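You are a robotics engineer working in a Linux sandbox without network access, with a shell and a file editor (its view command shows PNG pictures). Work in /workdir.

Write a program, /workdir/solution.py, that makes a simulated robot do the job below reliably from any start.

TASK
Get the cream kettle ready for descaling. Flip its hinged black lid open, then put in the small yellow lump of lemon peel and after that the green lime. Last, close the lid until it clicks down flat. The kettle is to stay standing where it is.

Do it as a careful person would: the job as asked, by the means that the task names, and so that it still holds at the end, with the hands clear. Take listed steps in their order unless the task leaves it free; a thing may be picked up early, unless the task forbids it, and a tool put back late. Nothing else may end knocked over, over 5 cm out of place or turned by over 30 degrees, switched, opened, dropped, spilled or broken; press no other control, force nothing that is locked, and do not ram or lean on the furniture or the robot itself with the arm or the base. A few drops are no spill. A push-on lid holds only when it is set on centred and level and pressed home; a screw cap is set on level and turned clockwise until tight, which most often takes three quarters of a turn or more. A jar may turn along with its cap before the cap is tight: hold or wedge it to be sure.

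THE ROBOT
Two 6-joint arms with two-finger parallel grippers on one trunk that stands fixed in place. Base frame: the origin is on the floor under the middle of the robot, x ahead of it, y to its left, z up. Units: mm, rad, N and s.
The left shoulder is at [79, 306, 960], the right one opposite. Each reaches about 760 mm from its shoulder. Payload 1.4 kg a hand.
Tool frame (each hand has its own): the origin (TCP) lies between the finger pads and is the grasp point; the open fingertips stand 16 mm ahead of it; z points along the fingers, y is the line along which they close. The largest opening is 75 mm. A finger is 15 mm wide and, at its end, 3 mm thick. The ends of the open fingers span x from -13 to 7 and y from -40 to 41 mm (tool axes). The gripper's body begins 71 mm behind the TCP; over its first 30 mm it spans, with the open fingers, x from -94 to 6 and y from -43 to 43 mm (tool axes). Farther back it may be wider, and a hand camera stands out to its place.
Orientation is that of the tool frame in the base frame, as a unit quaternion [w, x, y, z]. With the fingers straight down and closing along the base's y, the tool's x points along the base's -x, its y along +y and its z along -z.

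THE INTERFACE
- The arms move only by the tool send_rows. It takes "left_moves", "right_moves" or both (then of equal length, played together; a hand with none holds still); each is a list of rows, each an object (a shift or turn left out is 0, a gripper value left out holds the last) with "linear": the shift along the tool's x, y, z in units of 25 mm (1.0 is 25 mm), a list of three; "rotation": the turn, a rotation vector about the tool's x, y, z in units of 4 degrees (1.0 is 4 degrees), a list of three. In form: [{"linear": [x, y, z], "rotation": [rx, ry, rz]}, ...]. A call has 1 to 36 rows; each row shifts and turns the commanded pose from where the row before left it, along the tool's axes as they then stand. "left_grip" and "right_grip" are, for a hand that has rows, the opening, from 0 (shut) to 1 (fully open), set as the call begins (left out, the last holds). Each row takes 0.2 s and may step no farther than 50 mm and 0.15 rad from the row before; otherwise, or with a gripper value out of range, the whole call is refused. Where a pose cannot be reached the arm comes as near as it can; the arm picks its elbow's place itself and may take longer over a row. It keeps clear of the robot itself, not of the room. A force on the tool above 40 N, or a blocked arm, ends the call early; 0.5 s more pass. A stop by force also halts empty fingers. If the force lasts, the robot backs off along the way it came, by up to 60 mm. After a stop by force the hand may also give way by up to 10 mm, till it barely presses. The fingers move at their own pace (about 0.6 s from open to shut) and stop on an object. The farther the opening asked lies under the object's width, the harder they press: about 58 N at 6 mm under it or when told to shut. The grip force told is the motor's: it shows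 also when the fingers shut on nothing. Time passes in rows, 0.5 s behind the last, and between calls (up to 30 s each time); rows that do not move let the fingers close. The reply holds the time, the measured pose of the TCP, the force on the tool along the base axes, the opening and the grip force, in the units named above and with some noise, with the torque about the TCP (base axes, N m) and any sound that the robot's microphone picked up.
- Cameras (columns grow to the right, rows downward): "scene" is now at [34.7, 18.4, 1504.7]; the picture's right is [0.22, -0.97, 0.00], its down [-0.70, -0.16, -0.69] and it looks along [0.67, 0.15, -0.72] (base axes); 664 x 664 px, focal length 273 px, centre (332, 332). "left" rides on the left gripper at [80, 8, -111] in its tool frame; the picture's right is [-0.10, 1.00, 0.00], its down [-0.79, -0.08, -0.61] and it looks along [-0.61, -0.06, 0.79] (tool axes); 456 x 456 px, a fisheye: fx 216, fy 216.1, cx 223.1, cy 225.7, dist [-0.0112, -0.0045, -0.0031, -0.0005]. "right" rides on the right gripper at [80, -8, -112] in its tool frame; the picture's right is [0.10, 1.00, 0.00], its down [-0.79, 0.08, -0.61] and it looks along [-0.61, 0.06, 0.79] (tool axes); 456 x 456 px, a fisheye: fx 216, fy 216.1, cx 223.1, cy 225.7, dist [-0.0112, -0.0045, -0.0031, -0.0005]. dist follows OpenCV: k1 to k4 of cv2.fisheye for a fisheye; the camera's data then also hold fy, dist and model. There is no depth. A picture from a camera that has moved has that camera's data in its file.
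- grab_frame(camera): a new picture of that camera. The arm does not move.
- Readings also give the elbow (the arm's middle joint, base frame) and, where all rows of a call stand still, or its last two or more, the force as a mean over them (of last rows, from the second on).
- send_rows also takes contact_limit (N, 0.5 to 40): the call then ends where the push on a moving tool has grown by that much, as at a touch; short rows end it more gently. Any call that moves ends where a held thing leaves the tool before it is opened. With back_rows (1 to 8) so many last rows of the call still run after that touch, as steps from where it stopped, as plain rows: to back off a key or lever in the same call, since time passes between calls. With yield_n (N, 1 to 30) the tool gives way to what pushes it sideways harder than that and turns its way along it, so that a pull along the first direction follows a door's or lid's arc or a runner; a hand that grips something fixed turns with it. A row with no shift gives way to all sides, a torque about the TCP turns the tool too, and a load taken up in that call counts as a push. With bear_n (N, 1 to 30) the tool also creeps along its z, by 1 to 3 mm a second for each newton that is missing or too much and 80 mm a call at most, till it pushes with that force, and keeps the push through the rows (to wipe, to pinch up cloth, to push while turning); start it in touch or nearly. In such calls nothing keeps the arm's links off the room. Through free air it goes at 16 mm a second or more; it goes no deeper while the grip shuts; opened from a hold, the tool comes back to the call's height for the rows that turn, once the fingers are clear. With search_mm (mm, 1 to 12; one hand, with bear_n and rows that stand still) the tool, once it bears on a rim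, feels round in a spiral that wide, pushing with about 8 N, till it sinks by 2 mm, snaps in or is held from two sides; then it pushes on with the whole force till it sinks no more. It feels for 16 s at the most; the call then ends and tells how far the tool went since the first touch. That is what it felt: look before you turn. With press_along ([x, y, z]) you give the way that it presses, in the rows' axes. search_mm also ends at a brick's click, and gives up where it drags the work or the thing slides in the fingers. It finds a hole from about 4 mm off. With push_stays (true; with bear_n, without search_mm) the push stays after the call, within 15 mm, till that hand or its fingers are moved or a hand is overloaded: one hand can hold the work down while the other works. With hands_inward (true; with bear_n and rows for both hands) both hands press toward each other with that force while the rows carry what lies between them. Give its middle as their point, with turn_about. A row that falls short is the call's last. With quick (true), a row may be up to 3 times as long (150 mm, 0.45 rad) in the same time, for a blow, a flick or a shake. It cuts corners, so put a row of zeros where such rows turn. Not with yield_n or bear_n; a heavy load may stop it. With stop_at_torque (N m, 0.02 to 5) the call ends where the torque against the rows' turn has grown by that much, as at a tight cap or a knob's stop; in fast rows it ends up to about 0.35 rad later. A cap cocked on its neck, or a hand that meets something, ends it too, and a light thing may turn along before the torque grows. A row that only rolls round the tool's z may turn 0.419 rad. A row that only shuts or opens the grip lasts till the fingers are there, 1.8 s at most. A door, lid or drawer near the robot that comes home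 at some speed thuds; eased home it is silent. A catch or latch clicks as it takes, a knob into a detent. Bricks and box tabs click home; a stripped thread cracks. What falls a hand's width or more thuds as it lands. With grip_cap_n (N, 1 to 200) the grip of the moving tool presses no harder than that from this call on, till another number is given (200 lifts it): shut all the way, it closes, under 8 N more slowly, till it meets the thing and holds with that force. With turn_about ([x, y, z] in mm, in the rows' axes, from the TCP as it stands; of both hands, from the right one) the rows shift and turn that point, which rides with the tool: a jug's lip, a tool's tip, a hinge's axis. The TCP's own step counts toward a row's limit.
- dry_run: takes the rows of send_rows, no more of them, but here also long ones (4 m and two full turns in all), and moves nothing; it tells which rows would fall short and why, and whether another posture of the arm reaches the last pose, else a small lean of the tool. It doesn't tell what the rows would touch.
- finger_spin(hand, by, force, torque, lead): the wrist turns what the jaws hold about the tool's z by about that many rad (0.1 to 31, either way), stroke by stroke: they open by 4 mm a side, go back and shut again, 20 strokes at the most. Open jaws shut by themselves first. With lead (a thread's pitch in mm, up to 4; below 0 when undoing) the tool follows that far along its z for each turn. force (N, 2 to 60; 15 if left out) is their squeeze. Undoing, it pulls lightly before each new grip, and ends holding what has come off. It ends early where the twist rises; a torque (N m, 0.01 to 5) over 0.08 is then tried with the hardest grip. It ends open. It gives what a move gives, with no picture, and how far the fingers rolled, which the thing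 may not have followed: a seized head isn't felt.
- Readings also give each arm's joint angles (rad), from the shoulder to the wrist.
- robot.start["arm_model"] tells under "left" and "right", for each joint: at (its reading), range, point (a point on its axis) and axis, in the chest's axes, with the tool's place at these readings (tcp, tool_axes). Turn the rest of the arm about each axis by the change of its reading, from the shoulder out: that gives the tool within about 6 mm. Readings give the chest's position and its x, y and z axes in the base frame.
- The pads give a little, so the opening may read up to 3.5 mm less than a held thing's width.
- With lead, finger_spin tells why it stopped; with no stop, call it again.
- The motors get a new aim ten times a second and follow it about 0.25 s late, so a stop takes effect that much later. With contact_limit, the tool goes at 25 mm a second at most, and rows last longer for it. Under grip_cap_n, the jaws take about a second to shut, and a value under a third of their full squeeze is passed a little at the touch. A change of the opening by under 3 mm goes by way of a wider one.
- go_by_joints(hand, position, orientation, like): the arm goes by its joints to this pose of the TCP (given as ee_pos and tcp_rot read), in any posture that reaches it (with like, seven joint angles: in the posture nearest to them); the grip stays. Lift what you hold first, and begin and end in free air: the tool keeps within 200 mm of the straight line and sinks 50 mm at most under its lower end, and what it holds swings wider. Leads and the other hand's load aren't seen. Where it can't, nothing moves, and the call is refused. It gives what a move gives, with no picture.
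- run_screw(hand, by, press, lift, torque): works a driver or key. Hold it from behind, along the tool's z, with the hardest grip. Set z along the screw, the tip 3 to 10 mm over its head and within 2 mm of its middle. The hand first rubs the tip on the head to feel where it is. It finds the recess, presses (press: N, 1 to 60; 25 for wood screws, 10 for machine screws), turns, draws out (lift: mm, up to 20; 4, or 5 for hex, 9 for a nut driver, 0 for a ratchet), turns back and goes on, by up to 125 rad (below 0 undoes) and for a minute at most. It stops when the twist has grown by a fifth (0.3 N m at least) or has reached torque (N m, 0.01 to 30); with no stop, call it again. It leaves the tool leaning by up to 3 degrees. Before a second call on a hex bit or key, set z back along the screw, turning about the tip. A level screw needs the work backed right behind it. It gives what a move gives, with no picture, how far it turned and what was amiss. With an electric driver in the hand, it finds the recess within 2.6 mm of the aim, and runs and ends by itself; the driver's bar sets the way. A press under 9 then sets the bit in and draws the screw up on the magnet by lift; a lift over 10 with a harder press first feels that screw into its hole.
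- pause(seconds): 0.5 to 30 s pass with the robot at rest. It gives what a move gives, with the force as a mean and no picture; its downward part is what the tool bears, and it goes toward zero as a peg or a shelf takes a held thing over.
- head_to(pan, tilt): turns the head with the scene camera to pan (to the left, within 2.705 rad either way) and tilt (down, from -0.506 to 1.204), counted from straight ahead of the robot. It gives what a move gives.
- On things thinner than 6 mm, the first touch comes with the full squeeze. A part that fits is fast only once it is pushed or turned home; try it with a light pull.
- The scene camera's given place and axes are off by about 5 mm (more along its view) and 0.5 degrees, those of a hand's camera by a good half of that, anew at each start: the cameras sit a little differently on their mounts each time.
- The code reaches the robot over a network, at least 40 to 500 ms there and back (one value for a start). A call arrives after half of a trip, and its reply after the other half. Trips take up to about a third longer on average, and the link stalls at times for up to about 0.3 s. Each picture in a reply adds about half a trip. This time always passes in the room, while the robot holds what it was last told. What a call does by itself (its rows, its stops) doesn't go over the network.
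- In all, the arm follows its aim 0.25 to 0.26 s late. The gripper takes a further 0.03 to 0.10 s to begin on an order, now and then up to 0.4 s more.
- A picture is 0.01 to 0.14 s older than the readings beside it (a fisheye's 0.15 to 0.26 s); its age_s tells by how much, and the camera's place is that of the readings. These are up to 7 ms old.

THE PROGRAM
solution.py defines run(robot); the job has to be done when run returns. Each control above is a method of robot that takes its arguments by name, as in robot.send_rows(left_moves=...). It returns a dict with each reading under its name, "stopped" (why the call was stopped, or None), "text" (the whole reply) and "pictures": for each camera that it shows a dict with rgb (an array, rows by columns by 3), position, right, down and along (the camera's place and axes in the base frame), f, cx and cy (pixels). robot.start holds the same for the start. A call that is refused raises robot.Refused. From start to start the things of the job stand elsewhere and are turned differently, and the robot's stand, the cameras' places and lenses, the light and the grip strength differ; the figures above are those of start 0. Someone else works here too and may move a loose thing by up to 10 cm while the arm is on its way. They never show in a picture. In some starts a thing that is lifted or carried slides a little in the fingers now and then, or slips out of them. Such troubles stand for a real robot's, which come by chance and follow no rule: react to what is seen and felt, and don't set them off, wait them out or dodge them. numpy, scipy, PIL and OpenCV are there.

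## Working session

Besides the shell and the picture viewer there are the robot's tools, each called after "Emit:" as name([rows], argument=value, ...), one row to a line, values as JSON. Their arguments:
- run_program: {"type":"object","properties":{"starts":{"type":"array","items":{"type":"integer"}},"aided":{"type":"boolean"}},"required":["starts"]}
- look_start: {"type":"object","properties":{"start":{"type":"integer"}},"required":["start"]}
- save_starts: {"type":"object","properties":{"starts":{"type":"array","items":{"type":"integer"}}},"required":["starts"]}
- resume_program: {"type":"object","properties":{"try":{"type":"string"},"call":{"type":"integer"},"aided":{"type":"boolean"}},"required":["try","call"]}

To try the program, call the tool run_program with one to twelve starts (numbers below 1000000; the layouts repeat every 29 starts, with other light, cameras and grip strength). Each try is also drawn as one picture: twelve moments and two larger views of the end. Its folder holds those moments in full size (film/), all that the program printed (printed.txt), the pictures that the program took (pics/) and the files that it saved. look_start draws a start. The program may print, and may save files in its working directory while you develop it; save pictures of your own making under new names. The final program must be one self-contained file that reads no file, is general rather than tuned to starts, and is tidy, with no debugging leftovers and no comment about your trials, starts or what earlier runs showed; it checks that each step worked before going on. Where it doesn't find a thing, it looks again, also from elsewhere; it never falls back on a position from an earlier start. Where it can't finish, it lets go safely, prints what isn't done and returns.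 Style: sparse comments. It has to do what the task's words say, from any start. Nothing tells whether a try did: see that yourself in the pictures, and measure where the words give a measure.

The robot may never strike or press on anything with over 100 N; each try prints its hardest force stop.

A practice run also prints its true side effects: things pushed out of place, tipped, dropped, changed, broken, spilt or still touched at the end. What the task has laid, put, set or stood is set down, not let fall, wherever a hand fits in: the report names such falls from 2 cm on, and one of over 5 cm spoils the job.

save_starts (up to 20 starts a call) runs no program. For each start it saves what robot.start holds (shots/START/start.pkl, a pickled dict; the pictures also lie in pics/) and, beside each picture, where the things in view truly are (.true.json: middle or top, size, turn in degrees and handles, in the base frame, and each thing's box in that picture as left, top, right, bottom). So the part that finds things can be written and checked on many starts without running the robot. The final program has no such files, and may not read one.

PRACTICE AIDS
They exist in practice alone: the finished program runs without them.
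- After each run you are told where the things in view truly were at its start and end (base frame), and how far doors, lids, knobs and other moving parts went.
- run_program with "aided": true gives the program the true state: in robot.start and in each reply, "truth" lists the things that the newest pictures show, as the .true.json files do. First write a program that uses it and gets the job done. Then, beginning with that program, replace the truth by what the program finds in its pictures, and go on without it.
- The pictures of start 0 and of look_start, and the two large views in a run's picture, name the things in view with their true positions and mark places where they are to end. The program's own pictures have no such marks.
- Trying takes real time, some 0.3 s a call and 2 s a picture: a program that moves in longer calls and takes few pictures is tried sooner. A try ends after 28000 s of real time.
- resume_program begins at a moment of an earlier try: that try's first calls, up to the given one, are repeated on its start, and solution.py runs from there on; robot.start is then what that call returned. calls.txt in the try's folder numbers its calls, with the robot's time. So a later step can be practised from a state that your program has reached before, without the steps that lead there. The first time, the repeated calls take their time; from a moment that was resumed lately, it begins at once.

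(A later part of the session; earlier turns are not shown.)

```bash
cd /workdir; cat src/b2_things.py src/d_arm.py
```

```text
# ---------------------------------------------------------------- seeing the small things

PEEL, LIME, CARROT = "lemon peel", "lime", "carrot end"
SIZES = {PEEL: (32.0, 32.0, 22.0), LIME: (59.0, 48.0, 46.0), CARROT: (32.0, 32.0, 22.0)}
GREEN_TO_RED = {PEEL: 0.89, LIME: 1.22, CARROT: 0.56}
SPINNER_TOP = COUNTER + 150


class Thing:
    def __init__(self, name, centre, yaw=0.0):
        self.name, self.size, self.centre, self.yaw = name, np.array(SIZES[name]), np.asarray(centre, float), yaw


class Blob:
    """A patch of orange, yellow or lime green, taken for an ellipse."""

    def __init__(self, picture, outline, colour):
        self.eye = picture.position
        rays = picture.rays(outline)
        ahead = unit(rays.mean(0))
        across = unit(np.cross(ahead, UP + [1e-3, 0, 0]))
        plane = np.array([across, np.cross(ahead, across)])
        m = cv2.moments((1000 * rays @ plane.T / (rays @ ahead)[:, None]).astype(np.float32))
        area = max(m["m00"], 1e-6)
        squares, ways = np.linalg.eigh(np.array([[m["mu20"], m["mu11"]], [m["mu11"], m["mu02"]]]) / area)
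        self.minor, self.major = np.arctan(np.maximum(np.sqrt(np.abs(squares)) / 500, 1e-4))
        self.ray = unit(ahead + np.array([m["m10"], m["m01"]]) / area / 1000 @ plane)
        lengthwise = np.cross(np.cross(ways[:, 1] @ plane, self.ray), UP)
        self.yaw = np.arctan2(lengthwise[1], lengthwise[0])

        surround = sample(picture.balanced, outline + 3.5 * unit(outline - outline.mean(0)))
        light = (surround.mean(-1) > 0.35 * picture.white) & (surround.min(-1) > 0.6 * surround.max(-1))
        self.on_light = light.mean()
        red, green, blue = colour / (np.median(surround[light], 0) if self.on_light > 0.3 else 1)
        self.green_to_red, self.vividness = green / red, 1 - blue / max(red, green)

    def distance(self, name):
        return 23.5 / np.sin(self.minor) if name == LIME else 16 / np.sin(self.major)

    def by_size(self, name):
        return self.eye + self.ray * self.distance(name)

    def on_counter(self, name):
        return self.eye + self.ray * (COUNTER + SIZES[name][2] / 2 - self.eye[2]) / min(self.ray[2], -1e-3)

    def doubt(self, name, centre):
        """How ill the patch suits that thing at that place. Strong light pales a colour and evens its red and green."""
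        paled = np.clip((0.62 - self.vividness) / 0.3, 0, 1)
        expected = GREEN_TO_RED[name] + paled * (1.05 - GREEN_TO_RED[name]) * (0.4 if name == CARROT else 0.8)
        scale = np.log(norm(centre - self.eye) / self.distance(name))
        return ((np.log(self.green_to_red / expected) / (0.07 + 0.05 * paled)) ** 2 + (scale / (0.13 if scale > 0 else 0.22)) ** 2
                + (max(self.major / self.minor - 1.35, 0) / 0.5) ** 2 + 2 * paled + (max(0.25 - self.vividness, 0) / 0.02) ** 2)


def find_blobs(picture):
    smooth = cv2.GaussianBlur(picture.balanced, (0, 0), 0.6)
    red, green, blue = np.moveaxis(smooth, -1, 0)
    bright = np.maximum(red, green)
    chroma = bright - blue
    warm = (np.minimum(red, green) - blue > 0.1 * bright) & (bright > 0.12 * picture.white)
    blobs = []
    for level, orange in itertools.product((0.5, 0.38, 0.25), (False, True)):
        core = (warm & (chroma > level * bright) & ((green < 0.72 * red) == orange)).astype(np.uint8)
        core = cv2.morphologyEx(cv2.morphologyEx(core, cv2.MORPH_OPEN, np.ones((2, 2)), anchor=(0, 0)), cv2.MORPH_CLOSE, np.ones((3, 3)))
        _, labels, stats, _ = cv2.connectedComponentsWithStats(core)
        for label in np.flatnonzero((stats[1:, 4] >= 14) & (stats[1:, 2:4].max(1) < 150)) + 1:
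            x, y, w, h, _ = stats[label]
            corner = np.maximum([x - 6, y - 6], 0)
            window = np.s_[corner[1]:y + h + 6, corner[0]:x + w + 6]
            patch = labels[window] == label
            near = cv2.dilate(patch.astype(np.uint8), np.ones((7, 7)))
            ground = np.clip(np.median(chroma[window][near == 0]) if (near == 0).any() else 0, 4, 40)
            # The edge lies where the colour has fallen by half; it is found to a quarter of a pixel.
            over = (chroma[window] - (cv2.dilate(chroma[window], np.ones((7, 7))) + ground) / 2 - 2) * near - (1.0 - near)
            fine = cv2.resize(over.astype(np.float32), None, fx=4, fy=4, interpolation=cv2.INTER_LINEAR) > 0
            contours, _ = cv2.findContours(fine.astype(np.uint8), cv2.RETR_EXTERNAL, cv2.CHAIN_APPROX_SIMPLE)
            if contours:
                contour = max(contours, key=cv2.contourArea)
                hull = cv2.convexHull(contour)
                if len(hull) >= 6 and cv2.contourArea(contour) > 0.7 * cv2.contourArea(hull) > 150:
                    blobs.append(Blob(picture, corner + (hull[:, 0] - 1.5) / 4, np.median(smooth[window][patch], 0)))
    return blobs


def find_things(picture):
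    """The small things that lie on the counter, by name."""
    best = {}
    for blob in find_blobs(picture):
        doubt, name = min((blob.doubt(name, blob.on_counter(name)) + 8 * max(0.8 - blob.on_light, 0), name) for name in SIZES)
        centre = blob.on_counter(name)
        if blob.on_light > 0.3 and 230 < centre[0] < 950 and abs(centre[1]) < 650 and doubt < best.get(name, [9])[0]:
            best[name] = doubt, Thing(name, centre, blob.yaw)
            best[name][1].doubt = doubt  #DEV
    return {name: thing for name, (_, thing) in best.items()}


def find_posts(picture):
    """The salad spinner, known by its green lid, as a post (x, y, radius, top) to keep clear of."""
    red, green, blue = np.moveaxis(picture.balanced, -1, 0)
    lid = ((green > 1.3 * red) & (green > 1.3 * blue) & (green > 0.2 * picture.white) & (blue > 0.55 * red)).astype(np.uint8)
    contours, _ = cv2.findContours(cv2.morphologyEx(lid, cv2.MORPH_OPEN, np.ones((3, 3))), cv2.RETR_EXTERNAL, cv2.CHAIN_APPROX_SIMPLE)
    posts = []
    for contour in contours:
        (x, y), radius = cv2.minEnclosingCircle(picture.on_level(contour[:, 0], SPINNER_TOP - 10)[:, :2].astype(np.float32))
        if 105 < radius < 200 and np.hypot(x, y) < 1300:
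            posts.append((x, y, radius, SPINNER_TOP + 40))
    return posts
# ---------------------------------------------------------------- moving an arm

PARKED = np.array([0.7, -0.1, 1.6, 1.1, 0.0, 0.0])
REST = {"linear": [0.0, 0.0, 0.0]}


def moved(p, axes, change):
    return p + change[:3], turn(change[3:]) @ axes


class Arm:
    """Takes true poses, and allows for the error of its readings and for its lag behind the command."""

    def __init__(self, robot, side, room):
        self.robot, self.side, self.room = robot, side, room
        self.error, self.lag = np.zeros(6), np.zeros(6)
        self.load, self.parked, self.heard = None, False, ""
        self.read(robot.start)
        self.command = self.reading

    def read(self, reply):
        w, x, y, z = reply[f"{self.side}_tcp_rot"]
        self.reading = np.array(reply[f"{self.side}_ee_pos"], float), Rotation.from_quat([x, y, z, w]).as_matrix()
        self.width = reply[f"{self.side}_grip_width"]
        self.heard += str(reply.get("heard") or "")

    @property
    def pose(self):
        return moved(*self.reading, self.error)

    def balls(self):
        return arm_balls(self.side, inverse(self.side, *self.pose)[0], self.width, self.load)

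    def look(self):
        picture = Picture(self.robot.grab_frame(camera=self.side)["pictures"][self.side])
        picture.hide(*arm_balls(self.side, inverse(self.side, *self.reading)[0], self.width, self.load))
        for other in self.room.arms.values():
            if other is not self:
                centres, radii = other.balls()
                picture.hide(self.reading[0] + (centres - self.pose[0]) @ turn(self.error[3:]), radii + 3)
        return picture

    def play(self, way, step=15.0, rests=1, **options):
        """Commands these poses one after the other."""
        way = list(way)
        while True:
            rows = []
            while way and len(rows) < 36 - rests:
                p, axes = self.command
                shift, swing = axes.T @ (way[0][0] - p), turn_of(axes.T @ way[0][1])
                count = max(np.ceil(norm(shift) / step), np.ceil(norm(swing) / 0.14), 1)
                self.command = way.pop(0) if count == 1 else (p + axes @ shift / count, axes @ turn(swing / count))
                rows.append({"linear": (shift / count / 25).tolist(), "rotation": (swing / count / (4 * DEG)).tolist()})
            reply = self.robot.send_rows(**{f"{self.side}_moves": rows + [REST] * (0 if way else rests)}, **options)
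            self.read(reply)
            if reply["stopped"] or any("out of reach" in key for key in reply):
                self.command, self.lag = self.reading, np.zeros(6)
            if reply["stopped"]:
                raise Trouble(f"the {self.side} arm was stopped: {reply['stopped']}")
            if not way:
                return

    def grip(self, opening, force=25.0):
        self.play([], rests=2, grip_cap_n=force, **{f"{self.side}_grip": opening / FULL_OPENING})

    def follow(self, p, axes, step=15.0, **options):
        """Goes through one or more poses in straight lines. At a joint's limit it gives up on correcting the turn."""
        p = np.reshape(p, (-1, 3))
        axes = np.broadcast_to(axes, (len(p), 3, 3))
        change = self.lag - self.error
        for share in (1, 0.7, 0.35, 0):
            places, turned = moved(p, axes, change * [1, 1, 1, share, share, share])
            if inverse(self.side, places, turned)[1].min() > 0.02:
                break
        self.parked = False
        self.play(zip(*within_reach(self.side, places, turned)), step, **options)

    def correct(self, p, axes, gain=1.0):
        """Counts what the hand is short of this pose to its lag; returns the distance."""
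        at, facing = self.pose
        miss = np.concatenate([p - at, turn_of(axes @ facing.T)])
        lag = self.lag + gain * miss
        self.lag = np.concatenate([lag[:3] * min(1, 25 / (norm(lag[:3]) + 1e-9)), lag[3:].clip(-0.08, 0.08)])
        return norm(miss[:3])

    def settle(self, p, axes, within=1.5, tries=3, step=15.0):
        self.follow(p, axes, step)
        for _ in range(tries):
            if norm(p - self.pose[0]) < within:
                break
            self.correct(p, axes)
            self.follow(p, axes, step)

    def travel(self, p, axes, opening=None):
        """Goes a long way, round whatever is in the room."""
        options = {} if opening is None else {f"{self.side}_grip": opening / FULL_OPENING}
        start, end = inverse(self.side, *self.pose)[0], inverse(self.side, p, axes)[0]
        corners = plan_route(self.room, self.side, start, end, max(self.width, opening or 0), self.load)
        if corners is None:
            raise Trouble(f"there is no clear way for the {self.side} arm")
        q = np.concatenate([np.linspace(a, b, 60, endpoint=False) for a, b in zip(corners, corners[1:])] + [[end]])
        places, turned, _ = forward(self.side, q)
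        swings = Rotation.from_matrix(np.swapaxes(turned[:-1], 1, 2) @ turned[1:]).magnitude()
        rows = np.concatenate([[0], np.cumsum(np.maximum(norm(np.diff(places, axis=0)) / 36, swings / 0.12))])
        share = np.linspace(0, 1, int(1.3 * rows[-1]) + 3)[1:]
        eased = (share - 0.3 * np.sin(2 * np.pi * share) / (2 * np.pi)) * rows[-1]
        places, turned, _ = forward(self.side, np.stack([np.interp(eased, rows, joint) for joint in q.T], -1))
        self.error, self.lag, self.parked = np.zeros(6), np.zeros(6), False
        self.play(zip(*within_reach(self.side, places, turned)), 48.0, **options)

    def park(self):
        if not self.parked:
            self.travel(*forward(self.side, PARKED * [SIDES[self.side], 1, 1, 1, 1, 1])[:2])
            self.parked = True
```

```bash
cd /workdir; cat src/c_plan.py
```

```text
# ---------------------------------------------------------------- the arm's geometry

SIDES = {"left": 1, "right": -1}
UPPER_ARM, FOREARM, FOREARM_BEND, WRIST_LINK = 264.0, np.hypot(245, 60), np.arctan2(60, 245), 74.0
WRIST_TO_TCP = np.array([44.0, 0.0, 166.3])
STRETCH = UPPER_ARM + FOREARM
# Joints: base, shoulder, elbow, wrist pitch, wrist yaw, roll. The yaw stays short of the wrist's singularity.
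LOW = np.array([-1.7, -1.2, 0.0, -1.53, -1.40, -2.05])
HIGH = np.array([1.7, 2.05, 2.9, 1.53, 1.40, 2.05])
LEVEL = np.array([[0.0, 0.0, 1.0], [0.0, 1.0, 0.0], [-1.0, 0.0, 0.0]])
FULL_OPENING = 75.0
TIPS = 8


def aim(heading, pitch, roll=0.0):
    """Tool axes for fingers that point along a heading, pitched down, and close level unless rolled."""
    return about(2, heading) @ about(1, pitch) @ LEVEL @ about(2, roll)


def root(side):
    return np.array([60.0, 300.0 * SIDES[side], 960.0])


def forward(side, q):
    """The TCP, the tool's axes, and the points along the arm that its links are modelled round."""
    base = about(2, q[..., 0])

    def link(length, angle):
        return length * (base[..., 0] * np.sin(angle)[..., None] + UP * np.cos(angle)[..., None])

    pitch = q[..., 1] + q[..., 2] + q[..., 3]
    elbow = root(side) + 20 * base[..., 0] + link(UPPER_ARM, q[..., 1])
    wrist = elbow + link(FOREARM, q[..., 1] + q[..., 2] - FOREARM_BEND)
    hub = wrist + link(WRIST_LINK, pitch)
    axes = base @ about(1, pitch - np.pi / 2) @ about(2, q[..., 4]) @ LEVEL @ about(2, q[..., 5])
    links = [elbow + (wrist - elbow) * t for t in (0, 0.25, 0.5, 0.75, 1)] + [hub + link(65, pitch - np.pi / 2)]
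    return hub + apply(axes, WRIST_TO_TCP), axes, np.stack(links, -2)


def inverse(side, p, axes):
    """Joint angles, and the room left to the nearest limit (rad; 100 mm short of full stretch count as 1)."""
    hub = p - apply(axes, WRIST_TO_TCP) - root(side)
    heading = np.arctan2(hub[..., 1], hub[..., 0])
    local = about(2, -heading) @ axes
    yaw = np.arcsin(np.clip(local[..., 1, 2], -1, 1))
    pitch = (np.arctan2(local[..., 0, 2], local[..., 2, 2]) + 1) % (2 * np.pi) - 1
    roll = np.arctan2(local[..., 1, 0], local[..., 1, 1])
    out = norm(hub[..., :2]) - 20 - WRIST_LINK * np.sin(pitch)
    up = hub[..., 2] - WRIST_LINK * np.cos(pitch)
    span = np.hypot(out, up)
    bend = np.arccos(np.clip((span ** 2 - UPPER_ARM ** 2 - FOREARM ** 2) / (2 * UPPER_ARM * FOREARM), -1, 1))
    shoulder = np.arctan2(out, up) - np.arctan2(FOREARM * np.sin(bend), UPPER_ARM + FOREARM * np.cos(bend))
    elbow = bend + FOREARM_BEND
    q = np.stack([heading, shoulder, elbow, pitch - shoulder - elbow, yaw, roll], -1)
    return q, np.minimum(np.minimum(q - LOW, HIGH - q).min(-1), (STRETCH - span) / 100)


def within_reach(side, p, axes):
    """The same poses, but for those that the arm can't take: they become the nearest in its joints."""
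    q, slack = inverse(side, p, axes)
    straightest = FOREARM_BEND + np.arccos(((STRETCH - 2) ** 2 - UPPER_ARM ** 2 - FOREARM ** 2) / (2 * UPPER_ARM * FOREARM))
    q += np.maximum(straightest - q[..., 2:3], 0) * [0, -0.49, 1, -0.51, 0, 0]
    places, turned, _ = forward(side, q.clip(LOW + 0.01, HIGH - 0.01))
    return np.where((slack < 0.01)[:, None], places, p), np.where((slack < 0.01)[:, None, None], turned, axes)


def hand_balls(side, opening):
    """Balls (x, y, z, radius) in the tool frame: the fingertips first, the camera last."""
    finger = [(4, 1.5, 13, 3), (-5, 1.5, 13, 3), (3.5, 3, 3, 4), (-12, 3, 3, 4), (2, 5, -10, 6), (-22, 5, -10, 6),
              (0, 8, -25, 8.5), (-16, 8, -25, 8.5), (-32, 8, -25, 8.5), (-2, 11, -42, 11), (-26, 11, -42, 11),
              (-50, 11, -42, 11), (1, 19, -56, 10), (-25, 19, -56, 10), (-50, 19, -56, 10), (-72, 19, -56, 10)]
    balls = [(x, s * (opening / 2 + y), z, r) for x, y, z, r in finger for s in (1, -1)]
    balls += [(x, y, -66, 13) for x in (-4, -44, -82) for y in (-33, 0, 33)]
    balls += [(-44, 0, z, 33) for z in (-100, -135, -170)]
    balls += [(x, SIDES[side] * x / 10, -111, 7) for x in (0, 16, 32, 48, 64)] + [(84, SIDES[side] * 8, -113, 14)]
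    return np.array(balls, float)


def arm_balls(side, q, opening, load=None):
    """Centres and radii of balls that fill the hand, the forearm and what the hand carries."""
    p, axes, links = forward(side, q)
    hand = hand_balls(side, opening)
    if load is not None:
        hand = np.vstack([hand, load])
    centres = p[..., None, :] + hand[:, :3] @ np.swapaxes(axes, -1, -2)
    return np.concatenate([centres, links], -2), np.concatenate([hand[:, 3], [45, 40, 38, 38, 45, 45]])


# ---------------------------------------------------------------- what is in the way

def to_segment(points, a, b):
    a, b = np.asarray(a, float), np.asarray(b, float)
    t = np.clip((points - a) @ (b - a) / np.sum((b - a) ** 2), 0, 1)
    return norm(points - a - t[..., None] * (b - a))


def to_solid(sideways, upward):
    return np.hypot(np.maximum(sideways, 0), np.maximum(upward, 0)) + np.minimum(np.maximum(sideways, upward), 0)


def to_kettle(own, lid, knob=True):
    """Distance from points in the kettle's frame; lid is an angle for each set of points, or None for no lid."""
    wall = np.interp(own[..., 2], WALL[:, 0], WALL[:, 1])
    gaps = [to_solid(norm(own[..., :2]) - wall, own[..., 2] - RIM), to_segment(own, [-52, 0, 165], [-70, 0, 190]) - 10,
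            to_segment(own, *SWITCH) - 20]
    gaps += [to_segment(own, HANDLE[i], HANDLE[j]) - HANDLE_RADIUS - 2 for i, j in ((0, 3), (3, 5), (5, 9), (9, 12))]
    if lid is not None:
        shut = HINGE + (own - HINGE) @ about(1, lid)
        out = norm(shut[..., :2])
        top = 213 - 9 * np.minimum(out / 58, 1) ** 2
        gaps.append(to_solid(np.maximum(out - 58, -38 - shut[..., 0]), np.maximum(shut[..., 2] - top, 191 - shut[..., 2])))
        if knob:
            gaps.append(norm(shut - KNOB + [0, 0, 3]) - 12)
    return np.minimum.reduce(gaps)


class Room:
    def __init__(self):
        self.kettle = None
        self.things = {}
        self.posts = []
        self.arms = {}

    def gaps(self, side, q, opening, load=None, lid="as is", knob=True, skip=None, other=True):
        """Free distance round each ball of an arm in the postures q, the counter aside."""
        centres, radii = arm_balls(side, q, opening, load)
        gaps = np.full(centres.shape[:-1], 300.0)
        if self.kettle is not None:
            lid = self.kettle.lid if isinstance(lid, str) else lid
            gaps = np.minimum(gaps, to_kettle(self.kettle.to_own(centres), lid, knob))
        for name, thing in self.things.items():
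            if name != skip:
                gaps = np.minimum(gaps, norm(centres - thing.centre) - thing.size[0] / 2)
        for x, y, radius, top in self.posts:
            gaps = np.minimum(gaps, to_solid(norm(centres[..., :2] - [x, y]) - radius, centres[..., 2] - top))
        gaps = np.minimum(gaps, norm(centres[..., :2]) - 110)
        for arm in self.arms.values():
            if other and arm.side != side and not arm.parked:
                gaps = np.minimum(gaps, to_balls(centres, *arm.balls()))
        return gaps - radii, centres[..., 2] - radii - COUNTER

    def gap(self, *args, **options):
        return np.minimum(*self.gaps(*args, **options))


def to_balls(points, centres, radii):
    squares = np.sum(points ** 2, -1)[..., None] + np.sum(centres ** 2, -1) - 2 * points @ centres.T
    return (np.sqrt(np.maximum(squares, 0)) - radii).min(-1)


def strain(slack, gap):
    """The cost of coming near a joint's limit or an obstacle."""
    return 6 * np.exp(-np.maximum(slack, -0.3) / 0.07) + 8 * np.exp(-np.maximum(gap, -30) / 7)


class Plan:
    def __init__(self, cost=np.inf, **parts):
        self.cost = cost
        self.__dict__.update(parts)


def cheapest(plans):
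    return min(list(plans) + [Plan()], key=lambda plan: plan.cost)


def rank(side, p, axes, cost, gap_of, least_slack=0.03, least_gap=2.0):
    """Adds the strain to the cost of each sequence of poses; it is infinite where the arm can't go."""
    q, slack = inverse(side, p, axes)
    slack = slack.min(1)
    rough = np.where(slack > least_slack, cost + strain(slack, 300.0), np.inf)
    total = np.full(len(cost), np.inf)
    order = np.argsort(rough)
    for rows in np.array_split(order, len(order) // 250 + 1):
        rows = rows[rough[rows] < total.min() + 0.5]
        if len(rows) == 0:
            break
        gap = gap_of(q[rows])
        total[rows] = np.where(gap > least_gap, cost[rows] + strain(slack[rows], gap), np.inf)
    return total


def plan_route(room, side, start, end, opening, load):
    """Postures from start to end that keep clear of everything, or None."""
    rng = np.random.default_rng(0)
    ends = room.gap(side, np.array([start, end]), opening, load).min(-1)
    tucked = np.array([0, -0.45, 1.5, 0.9, 0, 0])
    for count, corners in ((1, 0), (120, 1), (240, 2)):
        share = np.linspace(0, 1, corners + 2)[:, None]
        way = np.tile(start + (end - start) * share, (count, 1, 1))
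        if corners:
            inner = way[:, 1:-1]
            inner[..., 1:4] += (tucked[1:4] - inner[..., 1:4]) * rng.uniform(0, 1, (count, corners, 1))
            inner += rng.normal(size=inner.shape) * [0.2, 0.15, 0.25, 0.25, 0.2, 0.2]
            way[:, 1:-1] = inner.clip(LOW + [0, 0, 0.7, 0.1, 0.1, 0.1], HIGH - 0.1)
        steps = np.linspace(0, 1, 40 // (corners + 1), endpoint=False)[:, None]
        q = np.concatenate([way[:, [i]] + (way[:, [i + 1]] - way[:, [i]]) * steps for i in range(corners + 1)]
                           + [way[:, -1:]], 1)
        p = forward(side, q)[0]
        gap = np.concatenate([room.gap(side, part, opening, load).min(-1) for part in np.array_split(q, count // 30 + 1)])
        wanted = np.minimum(np.minimum(ends[0] - 4 + 0.15 * norm(p - p[:, :1]), ends[1] - 4 + 0.15 * norm(p - p[:, -1:])), 40)
        lack = (wanted - gap).max(1)
        cost = norm(np.diff(way, axis=1)).sum(1) + 0.15 * np.maximum(lack, 0)
        safe = (lack <= 0) if corners < 2 else gap.min(1) > min(ends.min() - 4, 12)
        if safe.any():
            return way[np.argmin(np.where(safe, cost, np.inf))]
    return None


def plan_escape(room, side, p, axes, opening, load):
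    """A short straight move, backward or upward, that takes the hand clear of what it is near."""
    ways = np.array([-70 * axes[:, 2] + 20 * UP, 60 * UP - 30 * axes[:, 2], -60 * axes[:, 2], 40 * UP, -35 * axes[:, 2], 0 * UP])
    places = p + ways[:, None] * np.array([0.25, 0.5, 0.75, 1])[:, None]
    q, slack = inverse(side, places, np.broadcast_to(axes, places.shape + (3,)))
    gap = room.gap(side, q, opening, load).min(-1).clip(None, 30)
    return places[np.argmax(np.where(slack.min(1) > 0, gap.sum(1) + 3 * gap.min(1), -1e3 - norm(ways))), -1], axes


# ---------------------------------------------------------------- plans for the lid

KNOB_IN_HAND = np.array([1.0, 0.0, 7.0])
KNOB_OPENING = 52.0
BACK_OFF = np.array([-18.0, 0.0, -65.0])
PUSH_GAP = 14 * DEG


def knob_poses(kettle, heading, first, last, end, angles):
    """Hand poses that hold the knob at these lid angles; the hand's pitch to the lid goes from first to last."""
    heading, first, last = (np.asarray(v, float)[..., None] for v in (heading, first, last))
    angles = np.asarray(angles, float)
    axes = kettle.axes @ about(1, angles) @ aim(heading, first + (last - first) * np.clip(angles / end, 0, 1))
    return kettle.to_base(swung(KNOB, angles)) - apply(axes, KNOB_IN_HAND), axes


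def plan_knob(room, side, end, headings=np.arange(0, 360, 7.5)):
    """A hold on the knob that turns the lid between shut and the angle end."""
    heading, first, change = grid(np.asarray(headings) * DEG, np.arange(10, 46, 5) * DEG,
                                  np.array([-40, -30, -20, -10, 0, 15, 30, 45, 60, 75]) * DEG)
    heading, first, last = (v[first + change > -1e-6] for v in (heading, first, first + change))
    angles = np.array([0, 0.3, 0.65, 1.03, 0, 1]) * end
    p, axes = knob_poses(room.kettle, heading, first, last, end, angles)
    p[:, 4:] += apply(axes[:, 4:], BACK_OFF)

    def gap_of(q):
        gap = room.gap(side, q, KNOB_OPENING, lid=angles, knob=False, other=False)
        return gap[..., 22:].min((1, 2))

    cost = rank(side, p, axes, 1.5 * np.abs(last - first) + 2 * (first - 25 * DEG) ** 2, gap_of)
    best = np.argmin(cost)
    return Plan(cost[best], side=side, hold=(heading[best], first[best], last[best], end))


def under_lid(angles, sideways=0.0):
    """The place on the lid's underside that a fingertip pushes or carries, in the kettle's frame."""
    return swung([HINGE[0] - 72, sideways, 196], angles)


PUSH_TIP = np.array([-4.0, 0.0, 16.0])


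def push_poses(kettle, axes, sideways, angles):
    axes = np.repeat((kettle.axes @ axes)[..., None, :, :], len(angles), -3)
    return kettle.to_base(under_lid(np.asarray(angles, float), sideways)) - apply(axes, PUSH_TIP), axes


def plan_two_hands(room, lifter):
    """One hand lifts the lid half by its knob; the other then pushes it up from below."""
    pusher, sign = ("right", -1) if lifter == "left" else ("left", 1)
    plans = []
    for handover, lift_heading in itertools.product(np.array([42, 36, 30]) * DEG, range(15, 91, 15)):
        lift = plan_knob(room, lifter, handover, [sign * lift_heading])
        if lift.cost > 6:
            continue
        p, axes = knob_poses(room.kettle, *lift.hold, [handover] * 2)
        p[1] += axes[1] @ BACK_OFF
        centres, radii = arm_balls(lifter, inverse(lifter, p, axes)[0], KNOB_OPENING)
        centres, radii = centres.reshape(-1, 3), np.tile(radii, 2)
        heading, pitch, roll = grid(np.arange(-65, 26, 10) * sign * DEG, np.arange(0, 26, 5) * DEG,
                                    np.arange(-60, 61, 20) * DEG)
        turned = aim(heading, pitch, roll)
        angles = np.array([handover - PUSH_GAP, handover - PUSH_GAP, handover, 62 * DEG, 86 * DEG])
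        p, axes = push_poses(room.kettle, turned, sign * 12, angles)
        p[:, 0] -= 75 * axes[:, 0, :, 2]

        def gap_of(q):
            free = room.gap(pusher, q, 0, lid=None, other=False).min((1, 2))
            lid = room.gap(pusher, q, 0, lid=np.maximum(angles, handover), other=False)[..., 18:].min((1, 2))
            balls, sizes = arm_balls(pusher, q[:, :3], 0)
            apart = (to_balls(balls, centres, radii) - sizes)[..., 12:].min((1, 2))
            return np.minimum(np.minimum(free, lid + 8), apart - 15)

        cost = rank(pusher, p, axes, 0.4 * np.abs(roll) + 0.4 * np.abs(heading), gap_of)
        best = np.argmin(cost)
        plans.append(Plan(lift.cost + cost[best] + 4 * (42 * DEG - handover), lift=lift, side=pusher, axes=turned[best], sideways=sign * 12))
    return cheapest(plans)


def hook_poses(kettle, heading, pitch):
    """The open fingers go round the standing lid's side edge; the far one tips it, the near one lets it down."""
    heading, pitch = np.broadcast_arrays(heading, pitch)
    axes = aim(heading, pitch)
    ahead, sign = axes[..., 2], np.sign(heading)[..., None]
    inward = axes[..., 1] * sign
    edge = swung([0, 0, 202], kettle.lid) - sign * [0, 58, 0]
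    depth = np.minimum(FULL_OPENING * np.tan(np.abs(heading)) - 24 / np.cos(heading), 42)[..., None]
    round_edge = edge + inward * (FULL_OPENING / 2 - 10) + ahead * (depth - 16)
    near_tip = inward * FULL_OPENING / 2 + ahead * 16 - 7 * axes[..., 0]
    level = [1, 0, 1]
    way = [round_edge - 85 * ahead, round_edge, round_edge - [38, 0, 0]]
    way += [(under_lid(a * DEG) - near_tip) * level + round_edge * [0, 1, 0] for a in (44, 34, 25)]
    way += [way[-1] - [28, 0, 0] - 45 * ahead * [1, 1, 0]]
    return kettle.to_base(np.stack(way, -2)), np.repeat((kettle.axes @ axes)[..., None, :, :], len(way), -3)


def plan_hook(room, side):
    heading, pitch = grid(np.array([-60, -55, -50, -45, -40, 40, 45, 50, 55, 60]) * DEG, np.array([3, 8, 13]) * DEG)
    p, axes = hook_poses(room.kettle, heading, pitch)

    def gap_of(q):
        return room.gap(side, q, FULL_OPENING, lid=None, other=False).min((1, 2))

    cost = rank(side, p, axes, 2 * np.abs(np.abs(heading) - 50 * DEG), gap_of)
    best = np.argmin(cost)
    return Plan(cost[best], side=side, hook=(heading[best], pitch[best]))


def plan_press(room, side):
    """Shut fingers that come down on the knob."""
    heading, pitch = grid(np.arange(-80, 81, 10) * DEG, np.arange(10, 46, 5) * DEG)
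    axes = np.repeat(aim(heading, pitch)[:, None], 2, 1)
    p = room.kettle.to_base(KNOB + [[0, 0, 45], [0, 0, 4]]) - apply(axes, [7, 0, 13])

    def gap_of(q):
        return room.gap(side, q, 10, lid=0.0, knob=False, other=False)[..., 22:].min((1, 2))

    cost = rank(side, p, axes, (pitch - 25 * DEG) ** 2, gap_of)
    best = np.argmin(cost)
    return Plan(cost[best], side=side, p=p[best], axes=axes[best, 0])


# ---------------------------------------------------------------- plans for the fruit

def grasp_point(thing, axes, depth, opening):
    """The TCP that has the fruit between the pads, raised as far as the fingertips must clear the counter."""
    p = thing.centre - apply(axes, np.stack(np.broadcast_arrays(-1.0, 0.0, depth), -1))
    corners = np.array([(7, s * (opening / 2 + 3), 16) for s in (1, -1)] + [(-8, s * (opening / 2 + 3), 16) for s in (1, -1)])
    lowest = (axes[..., 2, :] @ corners.T).min(-1) + p[..., 2]
    return p + UP * np.maximum(thing.centre[2] - thing.size[2] / 2 + 1.5 - lowest, 0)[..., None]


def hover_over(p, axes):
    return p - 60 * axes[..., 2] + 12 * UP


def plan_pick(room, side, name):
    thing = room.things[name]
    toward = np.arctan2(*(thing.centre - root(side))[1::-1])
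    plans = []
    for spare in (22, 12):
        opening = min(thing.size[0] + spare, FULL_OPENING) if spare > 15 else thing.size[0] + spare / 2 + 3
        heading, pitch, roll, depth = grid(toward + np.array([-75, -60, -45, -30, -20, -10, 0, 10, 20, 30, 45, 60, 75]) * DEG,
                                           np.array([24, 27, 30, 33, 36, 39, 42, 46, 50, 56, 62, 70, 80]) * DEG,
                                           np.array([-60, -45, -35, -25, -15, 0, 15, 25, 35, 45, 60]) * DEG, [3, 9])
        axes = aim(heading, pitch, roll)
        p = grasp_point(thing, axes, depth, opening)
        held = apply(np.swapaxes(axes, -1, -2), thing.centre - p)
        closing = axes[:, :, 1]
        lengthwise = (closing[:, :2] @ [np.cos(thing.yaw), np.sin(thing.yaw)]) ** 2 * (thing.size[0] > thing.size[1] + 5)
        cost = (6 * closing[:, 2] ** 2 + 0.5 * lengthwise + 0.8 * (pitch - 62 * DEG) ** 2 + 0.2 * (heading - toward) ** 2
                + 0.03 * np.maximum(held[:, 2] - 5, 0) ** 2 + 0.05 * np.maximum(held[:, 0] - 1, 0) ** 2 + 0.6 * (spare < 15))
        cost[(held[:, 0] > 7) | (held[:, 2] > 14)] = np.inf

        def gap_of(q):
            free, above = room.gaps(side, q, opening, skip=name, other=False)
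            return np.minimum(free.min((1, 2)), above[..., 22:].min((1, 2)) + 2)

        way = np.stack([p, (p + hover_over(p, axes)) / 2, hover_over(p, axes)], 1)
        cost = rank(side, way, np.repeat(axes[:, None], 3, 1), cost, gap_of, least_slack=0.04)
        best = np.argmin(cost)
        plans.append(Plan(cost[best], side=side, axes=axes[best], depth=depth[best], opening=opening))
    return cheapest(plans)


def drop_poses(kettle, place, axes, held):
    """The way in: beside the mouth, over it and down to the place (kettle frame) where the fruit is let go."""
    end = kettle.to_base(place) - apply(axes, held)
    over = end + UP * np.maximum(RIM + 50 - place[..., 2:], 0)
    back = unit(axes[..., 2] * [1, 1, 0])
    way = np.stack([over - 100 * back + 10 * UP, over - 50 * back + 5 * UP, over, end], -2)
    return way, np.repeat(axes[..., None, :, :], 4, -3)


def plan_drop(room, side, size, held):
    toward = np.arctan2(*(room.kettle.foot - root(side))[1::-1])
    heading, pitch, roll, height, spot = grid(toward + np.arange(-70, 71, 10) * DEG, np.array([-10, 0, 8, 16, 24, 32, 40]) * DEG,
                                              np.array([-65, -45, -25, 0, 25, 45, 65]) * DEG, [14, 28, 45, 70, 100, 135], range(5))
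    spots = np.array([[-4, 0], [-14, 0], [-22, 0], [-17, 15], [-17, -15]], float)[spot.astype(int)]
    place = np.column_stack([spots, RIM + height])
    axes = aim(heading, pitch, roll)
    opening = min(size[0] + 12, FULL_OPENING)

    def gap_of(q):
        gap = room.gap(side, q, opening, other=False).min((1, 2))
        return np.minimum(gap, room.gap(side, q[:, :3], 0, load=[*held, size[0] / 2], other=False)[..., -7].min(1))

    cost = height / 45 + 2.5 * roll ** 2 + norm(spots) ** 2 * (1 + height / 50) * size[0] / 59 / 900
    cost = rank(side, *drop_poses(room.kettle, place, axes, held), cost, gap_of)
    best = np.argmin(cost)
    return Plan(cost[best], side=side, place=place[best], axes=axes[best], opening=opening)


def plan_views(room, side):
    """Poses from which a hand's camera sees the counter beside and behind the kettle."""
    views = []
    for ahead, aside, heading in ((-60, 230, -15), (60, 210, -40)):
        x, y, z, pitch = grid([0, -40, -80, -120], [0, 50, 100], [110, 150, 190], np.array([35, 45, 55]) * DEG)
        p = room.kettle.foot + np.stack([ahead + x, (aside + y) * SIDES[side], z], -1)
        axes = aim(heading * DEG * SIDES[side], pitch)
        cost = rank(side, p[:, None], axes[:, None], (y - x - z) / 100 - pitch,
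                    lambda q: room.gap(side, q, FULL_OPENING, other=False).min((1, 2)) - 25)
        if cost.min() < np.inf:
            views.append((p[np.argmin(cost)], axes[np.argmin(cost)]))
    return views
```

```bash
cd /workdir; cat src/e_job.py
```

```text
# ---------------------------------------------------------------- the job

STAYS_OPEN = 74 * DEG
FLAT = 3 * DEG


class Job:
    def __init__(self, robot):
        self.robot, self.room = robot, Room()
        self.arms = self.room.arms
        self.arms.update({side: Arm(robot, side, self.room) for side in SIDES})
        self.inside = set()
        self.over_mouth = set()
        self.taken_from = self.knob_hold = None

    # Looking

    def survey(self):
        """Parks the hands and sees from the head where things are."""
        for arm in self.arms.values():
            arm.park()
        for pan, tilt in ((None, None), (0.35, 0.75), (-0.35, 0.75), (0.0, 1.0)):
            if pan is not None:
                self.robot.head_to(pan=pan, tilt=tilt)
            picture = Picture(self.robot.grab_frame(camera="scene")["pictures"]["scene"])
            fit = self.room.kettle and fit_from_head(picture, self.room.kettle)
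            if not fit or fit.quality < 0.68:
                fit = max([find_kettle(picture), fit or None][:1 + bool(fit)], key=lambda each: each.quality)
            dbg_fit("survey", fit)  #DEV
            if fit.quality > 0.55:
                self.room.kettle, self.room.things = fit.found(), find_things(picture)
                self.room.posts = find_posts(picture) or self.room.posts
                dbg_room(self.room)  #DEV
                return
        raise Trouble("the kettle is not to be seen")

    def sight_kettle(self, arm, first=False, lid_spread=1e-4):
        """Learns from a hand's camera how that hand truly stands to the kettle."""
        picture = arm.look()
        x = [*(-turn(-arm.error[3:]) @ arm.error[:3]), *-arm.error[3:], 0]
        spread = [10, 10, 10, 0.06, 0.06, 0.06, lid_spread]
        fits = [KettleFit(picture, self.room.kettle, arm.reading[0], spread, x).refine([5, 4, 3, 2])]
        if first or fits[0].quality < 0.6:
            fits.append(KettleFit(picture, self.room.kettle, arm.reading[0], spread, x).swing(11 * DEG, 3.5).refine([6, 5, 4, 3, 2]))
        fit = max(fits, key=lambda each: each.quality)
        dbg_fit("sight " + arm.side, fit)  #DEV
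        if fit.quality < 0.4 or norm(fit.x[:3]) > 40:
            raise Trouble("the hand's camera doesn't show the kettle where it was")
        arm.error = np.concatenate([-turn(-fit.x[3:6]) @ fit.x[:3], -fit.x[3:6]])
        return fit

    def sight_fruit(self, arm, name, within):
        """The same, for a fruit on the counter."""
        picture, thing = arm.look(), self.room.things[name]
        expected = thing.centre - arm.error[:3]
        blobs = [(blob.doubt(name, blob.eye + blob.ray * norm(expected - blob.eye)), blob) for blob in find_blobs(picture)
                 if norm(blob.by_size(name) - expected) < within]
        doubt, blob = min(blobs, key=lambda each: each[0], default=(np.inf, None))
        dbg("sight fruit", name, doubt, blob and thing.centre - blob.by_size(name), blob and (blob.major / blob.minor, blob.on_light, blob.green_to_red, blob.vividness))  #DEV
        if doubt > 14:
            raise Trouble(f"the {name} is not where it was")
        arm.error[:3] = thing.centre - blob.by_size(name)

    def sight_load(self, arm, name, picture):
        """Checks that the hand still has the fruit, and notes where in the fingers."""
        p, axes = arm.reading
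        expected = p + axes @ arm.load[:3]
        seen = [blob.eye + blob.ray * norm(expected - blob.eye) for blob in find_blobs(picture)
                if norm(blob.by_size(name) - expected) < 40]
        if seen:
            arm.load[:3] = axes.T @ (min(seen, key=lambda centre: norm(centre - expected)) - p)
        dbg("load", len(seen), arm.load, arm.width)  #DEV
        self.feel_load(arm, name)

    def feel_load(self, arm, name):
        if arm.width < 0.55 * SIZES[name][2]:
            arm.load = None
            raise Trouble(f"the hand doesn't have the {name}")

    def look_round(self, name):
        """Looks for a fruit with the hands' cameras, from both sides of the kettle. True if it is found."""
        for side, (p, axes) in [(side, view) for side in SIDES for view in plan_views(self.room, side)]:
            arm = self.arms[side]
            for other in self.arms.values():
                if other is not arm:
                    other.park()
            arm.travel(p, axes)
            try:
                picture = self.sight_kettle(arm, first=True).picture
            except Trouble:
                picture = arm.look()
            picture.position, picture.axes = (arm.pose[0] + turn(arm.error[3:]) @ (picture.position - arm.reading[0]),
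                                              turn(arm.error[3:]) @ picture.axes)
            seen = find_things(picture)
            if name in seen:
                self.room.things[name] = seen[name]
                arm.park()
                return True
        return False

    # The lid

    def take_knob(self, arm, hold):
        kettle = self.room.kettle
        loose = 0.06 if kettle.lid > FLAT else 1e-4
        for first, back in ((True, 1.0), (False, 0.35)):
            p, axes = (v[0] for v in knob_poses(kettle, *hold, [kettle.lid]))
            if first:
                arm.travel(p + axes @ BACK_OFF, axes, KNOB_OPENING)
            else:
                arm.settle(p + back * axes @ BACK_OFF, axes, within=4, tries=1)
            kettle.lid = self.sight_kettle(arm, first, loose).lid
        arm.settle(*(v[0] for v in knob_poses(kettle, *hold, [kettle.lid])), step=8)
        dbg_look(arm, "at knob")  #DEV
        arm.grip(0, 15)
        if not 15 < arm.width < 30:
            raise Trouble("the fingers missed the knob")
        self.knob_hold = arm, hold

    def swing_lid(self, goal):
        """Turns the lid by the knob in a few stretches, between which the hand's lag is taken up."""
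        (arm, hold), kettle = self.knob_hold, self.room.kettle
        for end in np.linspace(kettle.lid, goal, int(abs(goal - kettle.lid) / (22 * DEG)) + 2)[1:]:
            p, axes = knob_poses(kettle, *hold, np.linspace(kettle.lid, end, int(abs(end - kettle.lid) / (3 * DEG)) + 2)[1:])
            arm.follow(p, axes, rests=0)
            kettle.lid = end
            if arm.width < 8:
                raise Trouble("the knob slipped out of the fingers")
            dbg("swing", end / DEG, p[-1] - arm.pose[0])  #DEV
            arm.correct(p[-1], axes[-1], 0.8)
        arm.settle(p[-1], axes[-1], within=2.5, tries=1)

    def leave_knob(self):
        arm, self.knob_hold = self.knob_hold[0], None
        arm.grip(KNOB_OPENING)
        p, axes = arm.pose
        arm.follow(p + axes @ BACK_OFF, axes)
        return arm

    def open_with_two_hands(self, plan):
        kettle, pusher = self.room.kettle, self.arms[plan.side]
        handover = plan.lift.hold[3]
        self.take_knob(self.arms[plan.lift.side], plan.lift.hold)
        self.swing_lid(handover)
        p, axes = push_poses(kettle, plan.axes, plan.sideways, [handover - PUSH_GAP, handover - 3 * DEG])
        ahead = axes[0, :, 2]
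        pusher.travel(p[0] - 75 * ahead, axes[0], 0)
        self.sight_kettle(pusher, True, 0.06)
        pusher.settle(p[0] - 40 * ahead, axes[0], within=3, tries=1)
        self.sight_kettle(pusher, False, 0.06)
        pusher.settle(p[0], axes[0], within=3, tries=1, step=8)
        pusher.follow(p[1], axes[1], 5)
        dbg_look(pusher, "under lid")  #DEV
        self.leave_knob().park()
        kettle.lid = handover
        for goal in (84 * DEG, 89 * DEG, 94 * DEG):
            p, axes = push_poses(kettle, plan.axes, plan.sideways, np.linspace(kettle.lid, goal, 12))
            pusher.follow(p, axes, 6)
            pusher.settle(p[-1], axes[-1], within=2.5, tries=1, step=6)
            p, axes = push_poses(kettle, plan.axes, plan.sideways, [60 * DEG])
            pusher.follow(p, axes, 8, rests=3)
            kettle.lid = LID_OPEN
            if self.lid_seen_by(pusher) > STAYS_OPEN:
                break
            kettle.lid = 60 * DEG
        pusher.follow(p[0] - 75 * ahead, axes[0])

    def lid_seen_by(self, arm):
        picture = arm.look()
        x = [*(-turn(-arm.error[3:]) @ arm.error[:3]), *-arm.error[3:], 0]
        fit = KettleFit(picture, self.room.kettle, arm.reading[0], [10, 10, 10, 0.06, 0.06, 0.06, 0.1], x)
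        fit.refine([5, 4]).find_lid().refine([4, 3, 2])
        dbg_fit("lid by " + arm.side, fit)  #DEV
        return fit.lid

    def open_lid(self):
        if self.room.kettle.lid > STAYS_OPEN:
            return
        self.room.kettle.lid = 0.0
        plan = cheapest(plan_knob(self.room, side, LID_OPEN) for side in SIDES)
        pair = cheapest(plan_two_hands(self.room, side) for side in SIDES) if plan.cost > 3 else Plan()
        dbg("open", vars(plan), vars(pair))  #DEV
        if pair.cost + 1 < plan.cost:
            self.open_with_two_hands(pair)
        elif plan.cost < np.inf:
            self.take_knob(self.arms[plan.side], plan.hold)
            self.swing_lid(LID_OPEN)
            self.leave_knob()
        else:
            raise Trouble("no hand can swing the lid")
        self.survey()
        if self.room.kettle.lid < STAYS_OPEN:
            raise Trouble("the lid didn't stay open")

    def close_by_hook(self, plan):
        arm, kettle = self.arms[plan.side], self.room.kettle
        p, axes = hook_poses(kettle, *plan.hook)
        arm.travel(p[0], axes[0], FULL_OPENING)
        kettle.lid = self.sight_kettle(arm, True, 0.06).lid
        p, axes = hook_poses(kettle, *plan.hook)
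        arm.settle((p[0] + p[1]) / 2, axes[0], within=3, tries=1)
        kettle.lid = self.sight_kettle(arm, False, 0.06).lid
        p, axes = hook_poses(kettle, *plan.hook)
        arm.settle(p[1], axes[1], within=2, tries=2, step=8)
        dbg_look(arm, "hook")  #DEV
        arm.follow(p[2:], axes[2:], 5, rests=3)
        kettle.lid = 0.0
        return arm

    def press_lid(self):
        plan = cheapest(plan_press(self.room, side) for side in SIDES)
        if plan.cost == np.inf:
            raise Trouble("no hand can press the lid")
        arm = self.arms[plan.side]
        for other in self.arms.values():
            if other is not arm:
                other.park()
        arm.travel(plan.p[0], plan.axes, 10)
        self.sight_kettle(arm, True, 0.05)
        arm.settle(plan.p[0] - 20 * UP, plan.axes)
        arm.follow(plan.p[1] - 6 * UP, plan.axes, 4, contact_limit=18)
        arm.follow(plan.p[0], plan.axes)
        return arm

    def close_lid(self):
        for arm in self.arms.values():
            arm.heard = ""
        if self.room.kettle.lid > 45 * DEG:
            plan = cheapest(plan_knob(self.room, side, LID_OPEN) for side in SIDES)
            hook = cheapest(plan_hook(self.room, side) for side in SIDES) if plan.cost > 3 else Plan()
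            dbg("close", vars(plan), vars(hook))  #DEV
            if hook.cost + 1 < plan.cost:
                arm = self.close_by_hook(hook)
            elif plan.cost < np.inf:
                self.take_knob(self.arms[plan.side], plan.hold)
                self.swing_lid(0.0)
                for beyond in (-2 * DEG, -4 * DEG):
                    if "click" not in self.knob_hold[0].heard:
                        self.swing_lid(beyond)
                self.room.kettle.lid = 0.0
                arm = self.leave_knob()
            else:
                raise Trouble("no hand can swing the lid")
        else:
            arm = self.press_lid()
        lid = self.lid_seen_by(arm)
        if lid > FLAT * (2 if "click" in arm.heard else 1):
            raise Trouble("the lid isn't down flat")
        self.survey()
        if self.room.kettle.lid > 15 * DEG:
            raise Trouble("the lid isn't shut")

    # The fruit

    def pick(self, name, plan):
        arm, thing = self.arms[plan.side], self.room.things[name]
        p = grasp_point(thing, plan.axes, plan.depth, plan.opening)
        hover = hover_over(p, plan.axes)
        arm.travel(hover, plan.axes, plan.opening)
        self.sight_fruit(arm, name, 50)
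        arm.settle(p + 0.45 * (hover - p), plan.axes, within=3, tries=1)
        self.sight_fruit(arm, name, 25)
        arm.settle(p + 0.15 * (hover - p), plan.axes, tries=2, step=8)
        arm.follow(p, plan.axes, 5)
        self.sight_fruit(arm, name, 25)
        dbg("at fruit", p - arm.pose[0], plan.axes.T @ (p - arm.pose[0]))  #DEV
        if norm(p - arm.pose[0]) > 3:
            arm.settle(p, plan.axes, within=2.5, tries=1, step=5)
        arm.grip(0)
        if not 0.8 * thing.size[2] < arm.width < thing.size[0] + 5:
            raise Trouble(f"the fingers missed the {name}")
        held = arm.pose[1].T @ (thing.centre - arm.pose[0]) * [1, 0, 1]
        arm.load, self.taken_from = np.append(held, thing.size[0] / 2), self.room.things.pop(name)
        arm.follow(np.array([p + 15 * UP, hover]), plan.axes, 10)
        self.sight_load(arm, name, arm.look())
        return arm

    def set_down(self, arm, thing):
        """Lays the fruit that the arm holds on the counter, where thing is."""
        self.room.things[thing.name] = thing
        plan = plan_pick(self.room, arm.side, thing.name)
        del self.room.things[thing.name]
        if plan.cost == np.inf:
            raise Trouble(f"there is no place to lay the {thing.name}")
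        p = thing.centre - plan.axes @ arm.load[:3]
        error = arm.error * [0, 0, 1, 0, 0, 0]
        arm.travel(hover_over(p, plan.axes), plan.axes)
        arm.error = error
        arm.settle(p + 12 * UP, plan.axes, within=3, tries=1)
        arm.follow(p - 2 * UP, plan.axes, 4)
        arm.grip(plan.opening)
        arm.load = None
        arm.follow(hover_over(p, plan.axes), plan.axes, 10)

    def fetch(self, name):
        """Returns an arm that holds the fruit and can bring it to the kettle, or None if the fruit is nowhere."""
        for _ in range(7):
            if name not in self.room.things and not self.look_round(name):
                return None
            picks = [plan_pick(self.room, side, name) for side in SIDES]
            drops = [plan_drop(self.room, side, SIZES[name], np.array([0.0, 0.0, 4.0])) for side in SIDES]
            dbg("fetch", name, [p.cost for p in picks], [d.cost for d in drops])  #DEV
            pick, drop = min(zip(picks, drops), key=lambda pair: pair[0].cost + pair[1].cost)
            if pick.cost + drop.cost < np.inf:
                dbg_plan(pick)  #DEV
                return self.pick(name, pick)
            pick = cheapest(picks)
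            if pick.cost < np.inf:
                spot = plan_relay(self.room, name)
                self.set_down(self.pick(name, pick), spot)
            else:
                self.drag(name)
            self.survey()
        raise Trouble(f"the {name} is out of reach")

    def drag(self, name):
        raise Trouble(f"the {name} is out of reach")

    def drop(self, arm, name):
        kettle = self.room.kettle
        plan = plan_drop(self.room, arm.side, SIZES[name], arm.load[:3])
        if plan.cost == np.inf:
            self.set_down(arm, self.taken_from)
            raise Trouble(f"the {arm.side} hand can't bring the {name} to the kettle")
        dbg_plan(plan)  #DEV
        way, axes = drop_poses(kettle, plan.place, plan.axes, arm.load[:3])
        arm.travel(way[0], plan.axes)
        self.sight_load(arm, name, self.sight_kettle(arm, True, 0.03).picture)
        arm.settle(way[1], plan.axes, within=4, tries=1)
        self.sight_load(arm, name, self.sight_kettle(arm, False, 0.03).picture)
        way, axes = drop_poses(kettle, plan.place, plan.axes, arm.load[:3])
        self.over_mouth.add(name)
        arm.follow(way[2:], axes[2:], 12)
        arm.settle(way[3], plan.axes, within=3, tries=2)
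        dbg_look(arm, "release")  #DEV
        self.feel_load(arm, name)
        arm.grip(plan.opening)
        arm.load = None
        arm.play([], rests=2)
        arm.follow(way[2::-1], axes[2::-1])

    def put_in(self, name):
        self.open_lid()
        arm = next((arm for arm in self.arms.values() if arm.load is not None), None) or self.fetch(name)
        if arm is not None:
            self.drop(arm, name)
            self.survey()
        if name in self.room.things or name not in self.over_mouth:
            self.over_mouth.discard(name)
            raise Trouble(f"the {name} is not in the kettle")

    # Going on after trouble

    def raise_hands(self):
        self.robot.head_to(pan=0.0, tilt=0.82)
        for arm in self.arms.values():
            p, axes = arm.pose
            if p[2] < COUNTER + 60:
                arm.follow([p[0], p[1], COUNTER + 70], axes, 30, rests=0)
        self.survey()

    def recover(self):
        """Lets go of the lid, backs the hands away from what they are at, and looks again."""
        if self.knob_hold:
            if self.knob_hold[0].width > 8 and 0 < self.room.kettle.lid < STAYS_OPEN:
                self.swing_lid(0.0)
            self.leave_knob()
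        for arm in self.arms.values():
            if not arm.parked:
                if arm.load is not None and arm.width < 12:
                    arm.load = None
                if arm.load is None and 3 < arm.width < KNOB_OPENING - 10:
                    arm.grip(KNOB_OPENING)
                arm.follow(*plan_escape(self.room, arm.side, *arm.pose, arm.width, arm.load))
        self.survey()

    def attempt(self, step, tries=6):
        for count in range(tries):
            try:
                if count:
                    self.recover()
                step()
                return True
            except (Trouble, self.robot.Refused) as trouble:
                print(f"{trouble}")
        return False

    def let_go(self):
        self.recover()
        for arm in self.arms.values():
            if arm.load is not None:
                self.set_down(arm, self.taken_from)
                arm.park()


def run(robot):
    job = Job(robot)
    steps = {"find the kettle": job.raise_hands, "open the lid": job.open_lid,
             "put in the lemon peel": lambda: job.put_in(PEEL), "put in the lime": lambda: job.put_in(LIME),
             "close the lid": job.close_lid}
    for done, step in enumerate(steps.values()):
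        if not job.attempt(step):
            job.attempt(job.let_go, 2)
            print("Not done: " + ", ".join(list(steps)[done:]) + ".")
            return
    print("Done: the lemon peel and the lime are in the kettle, and its lid is shut.")
```

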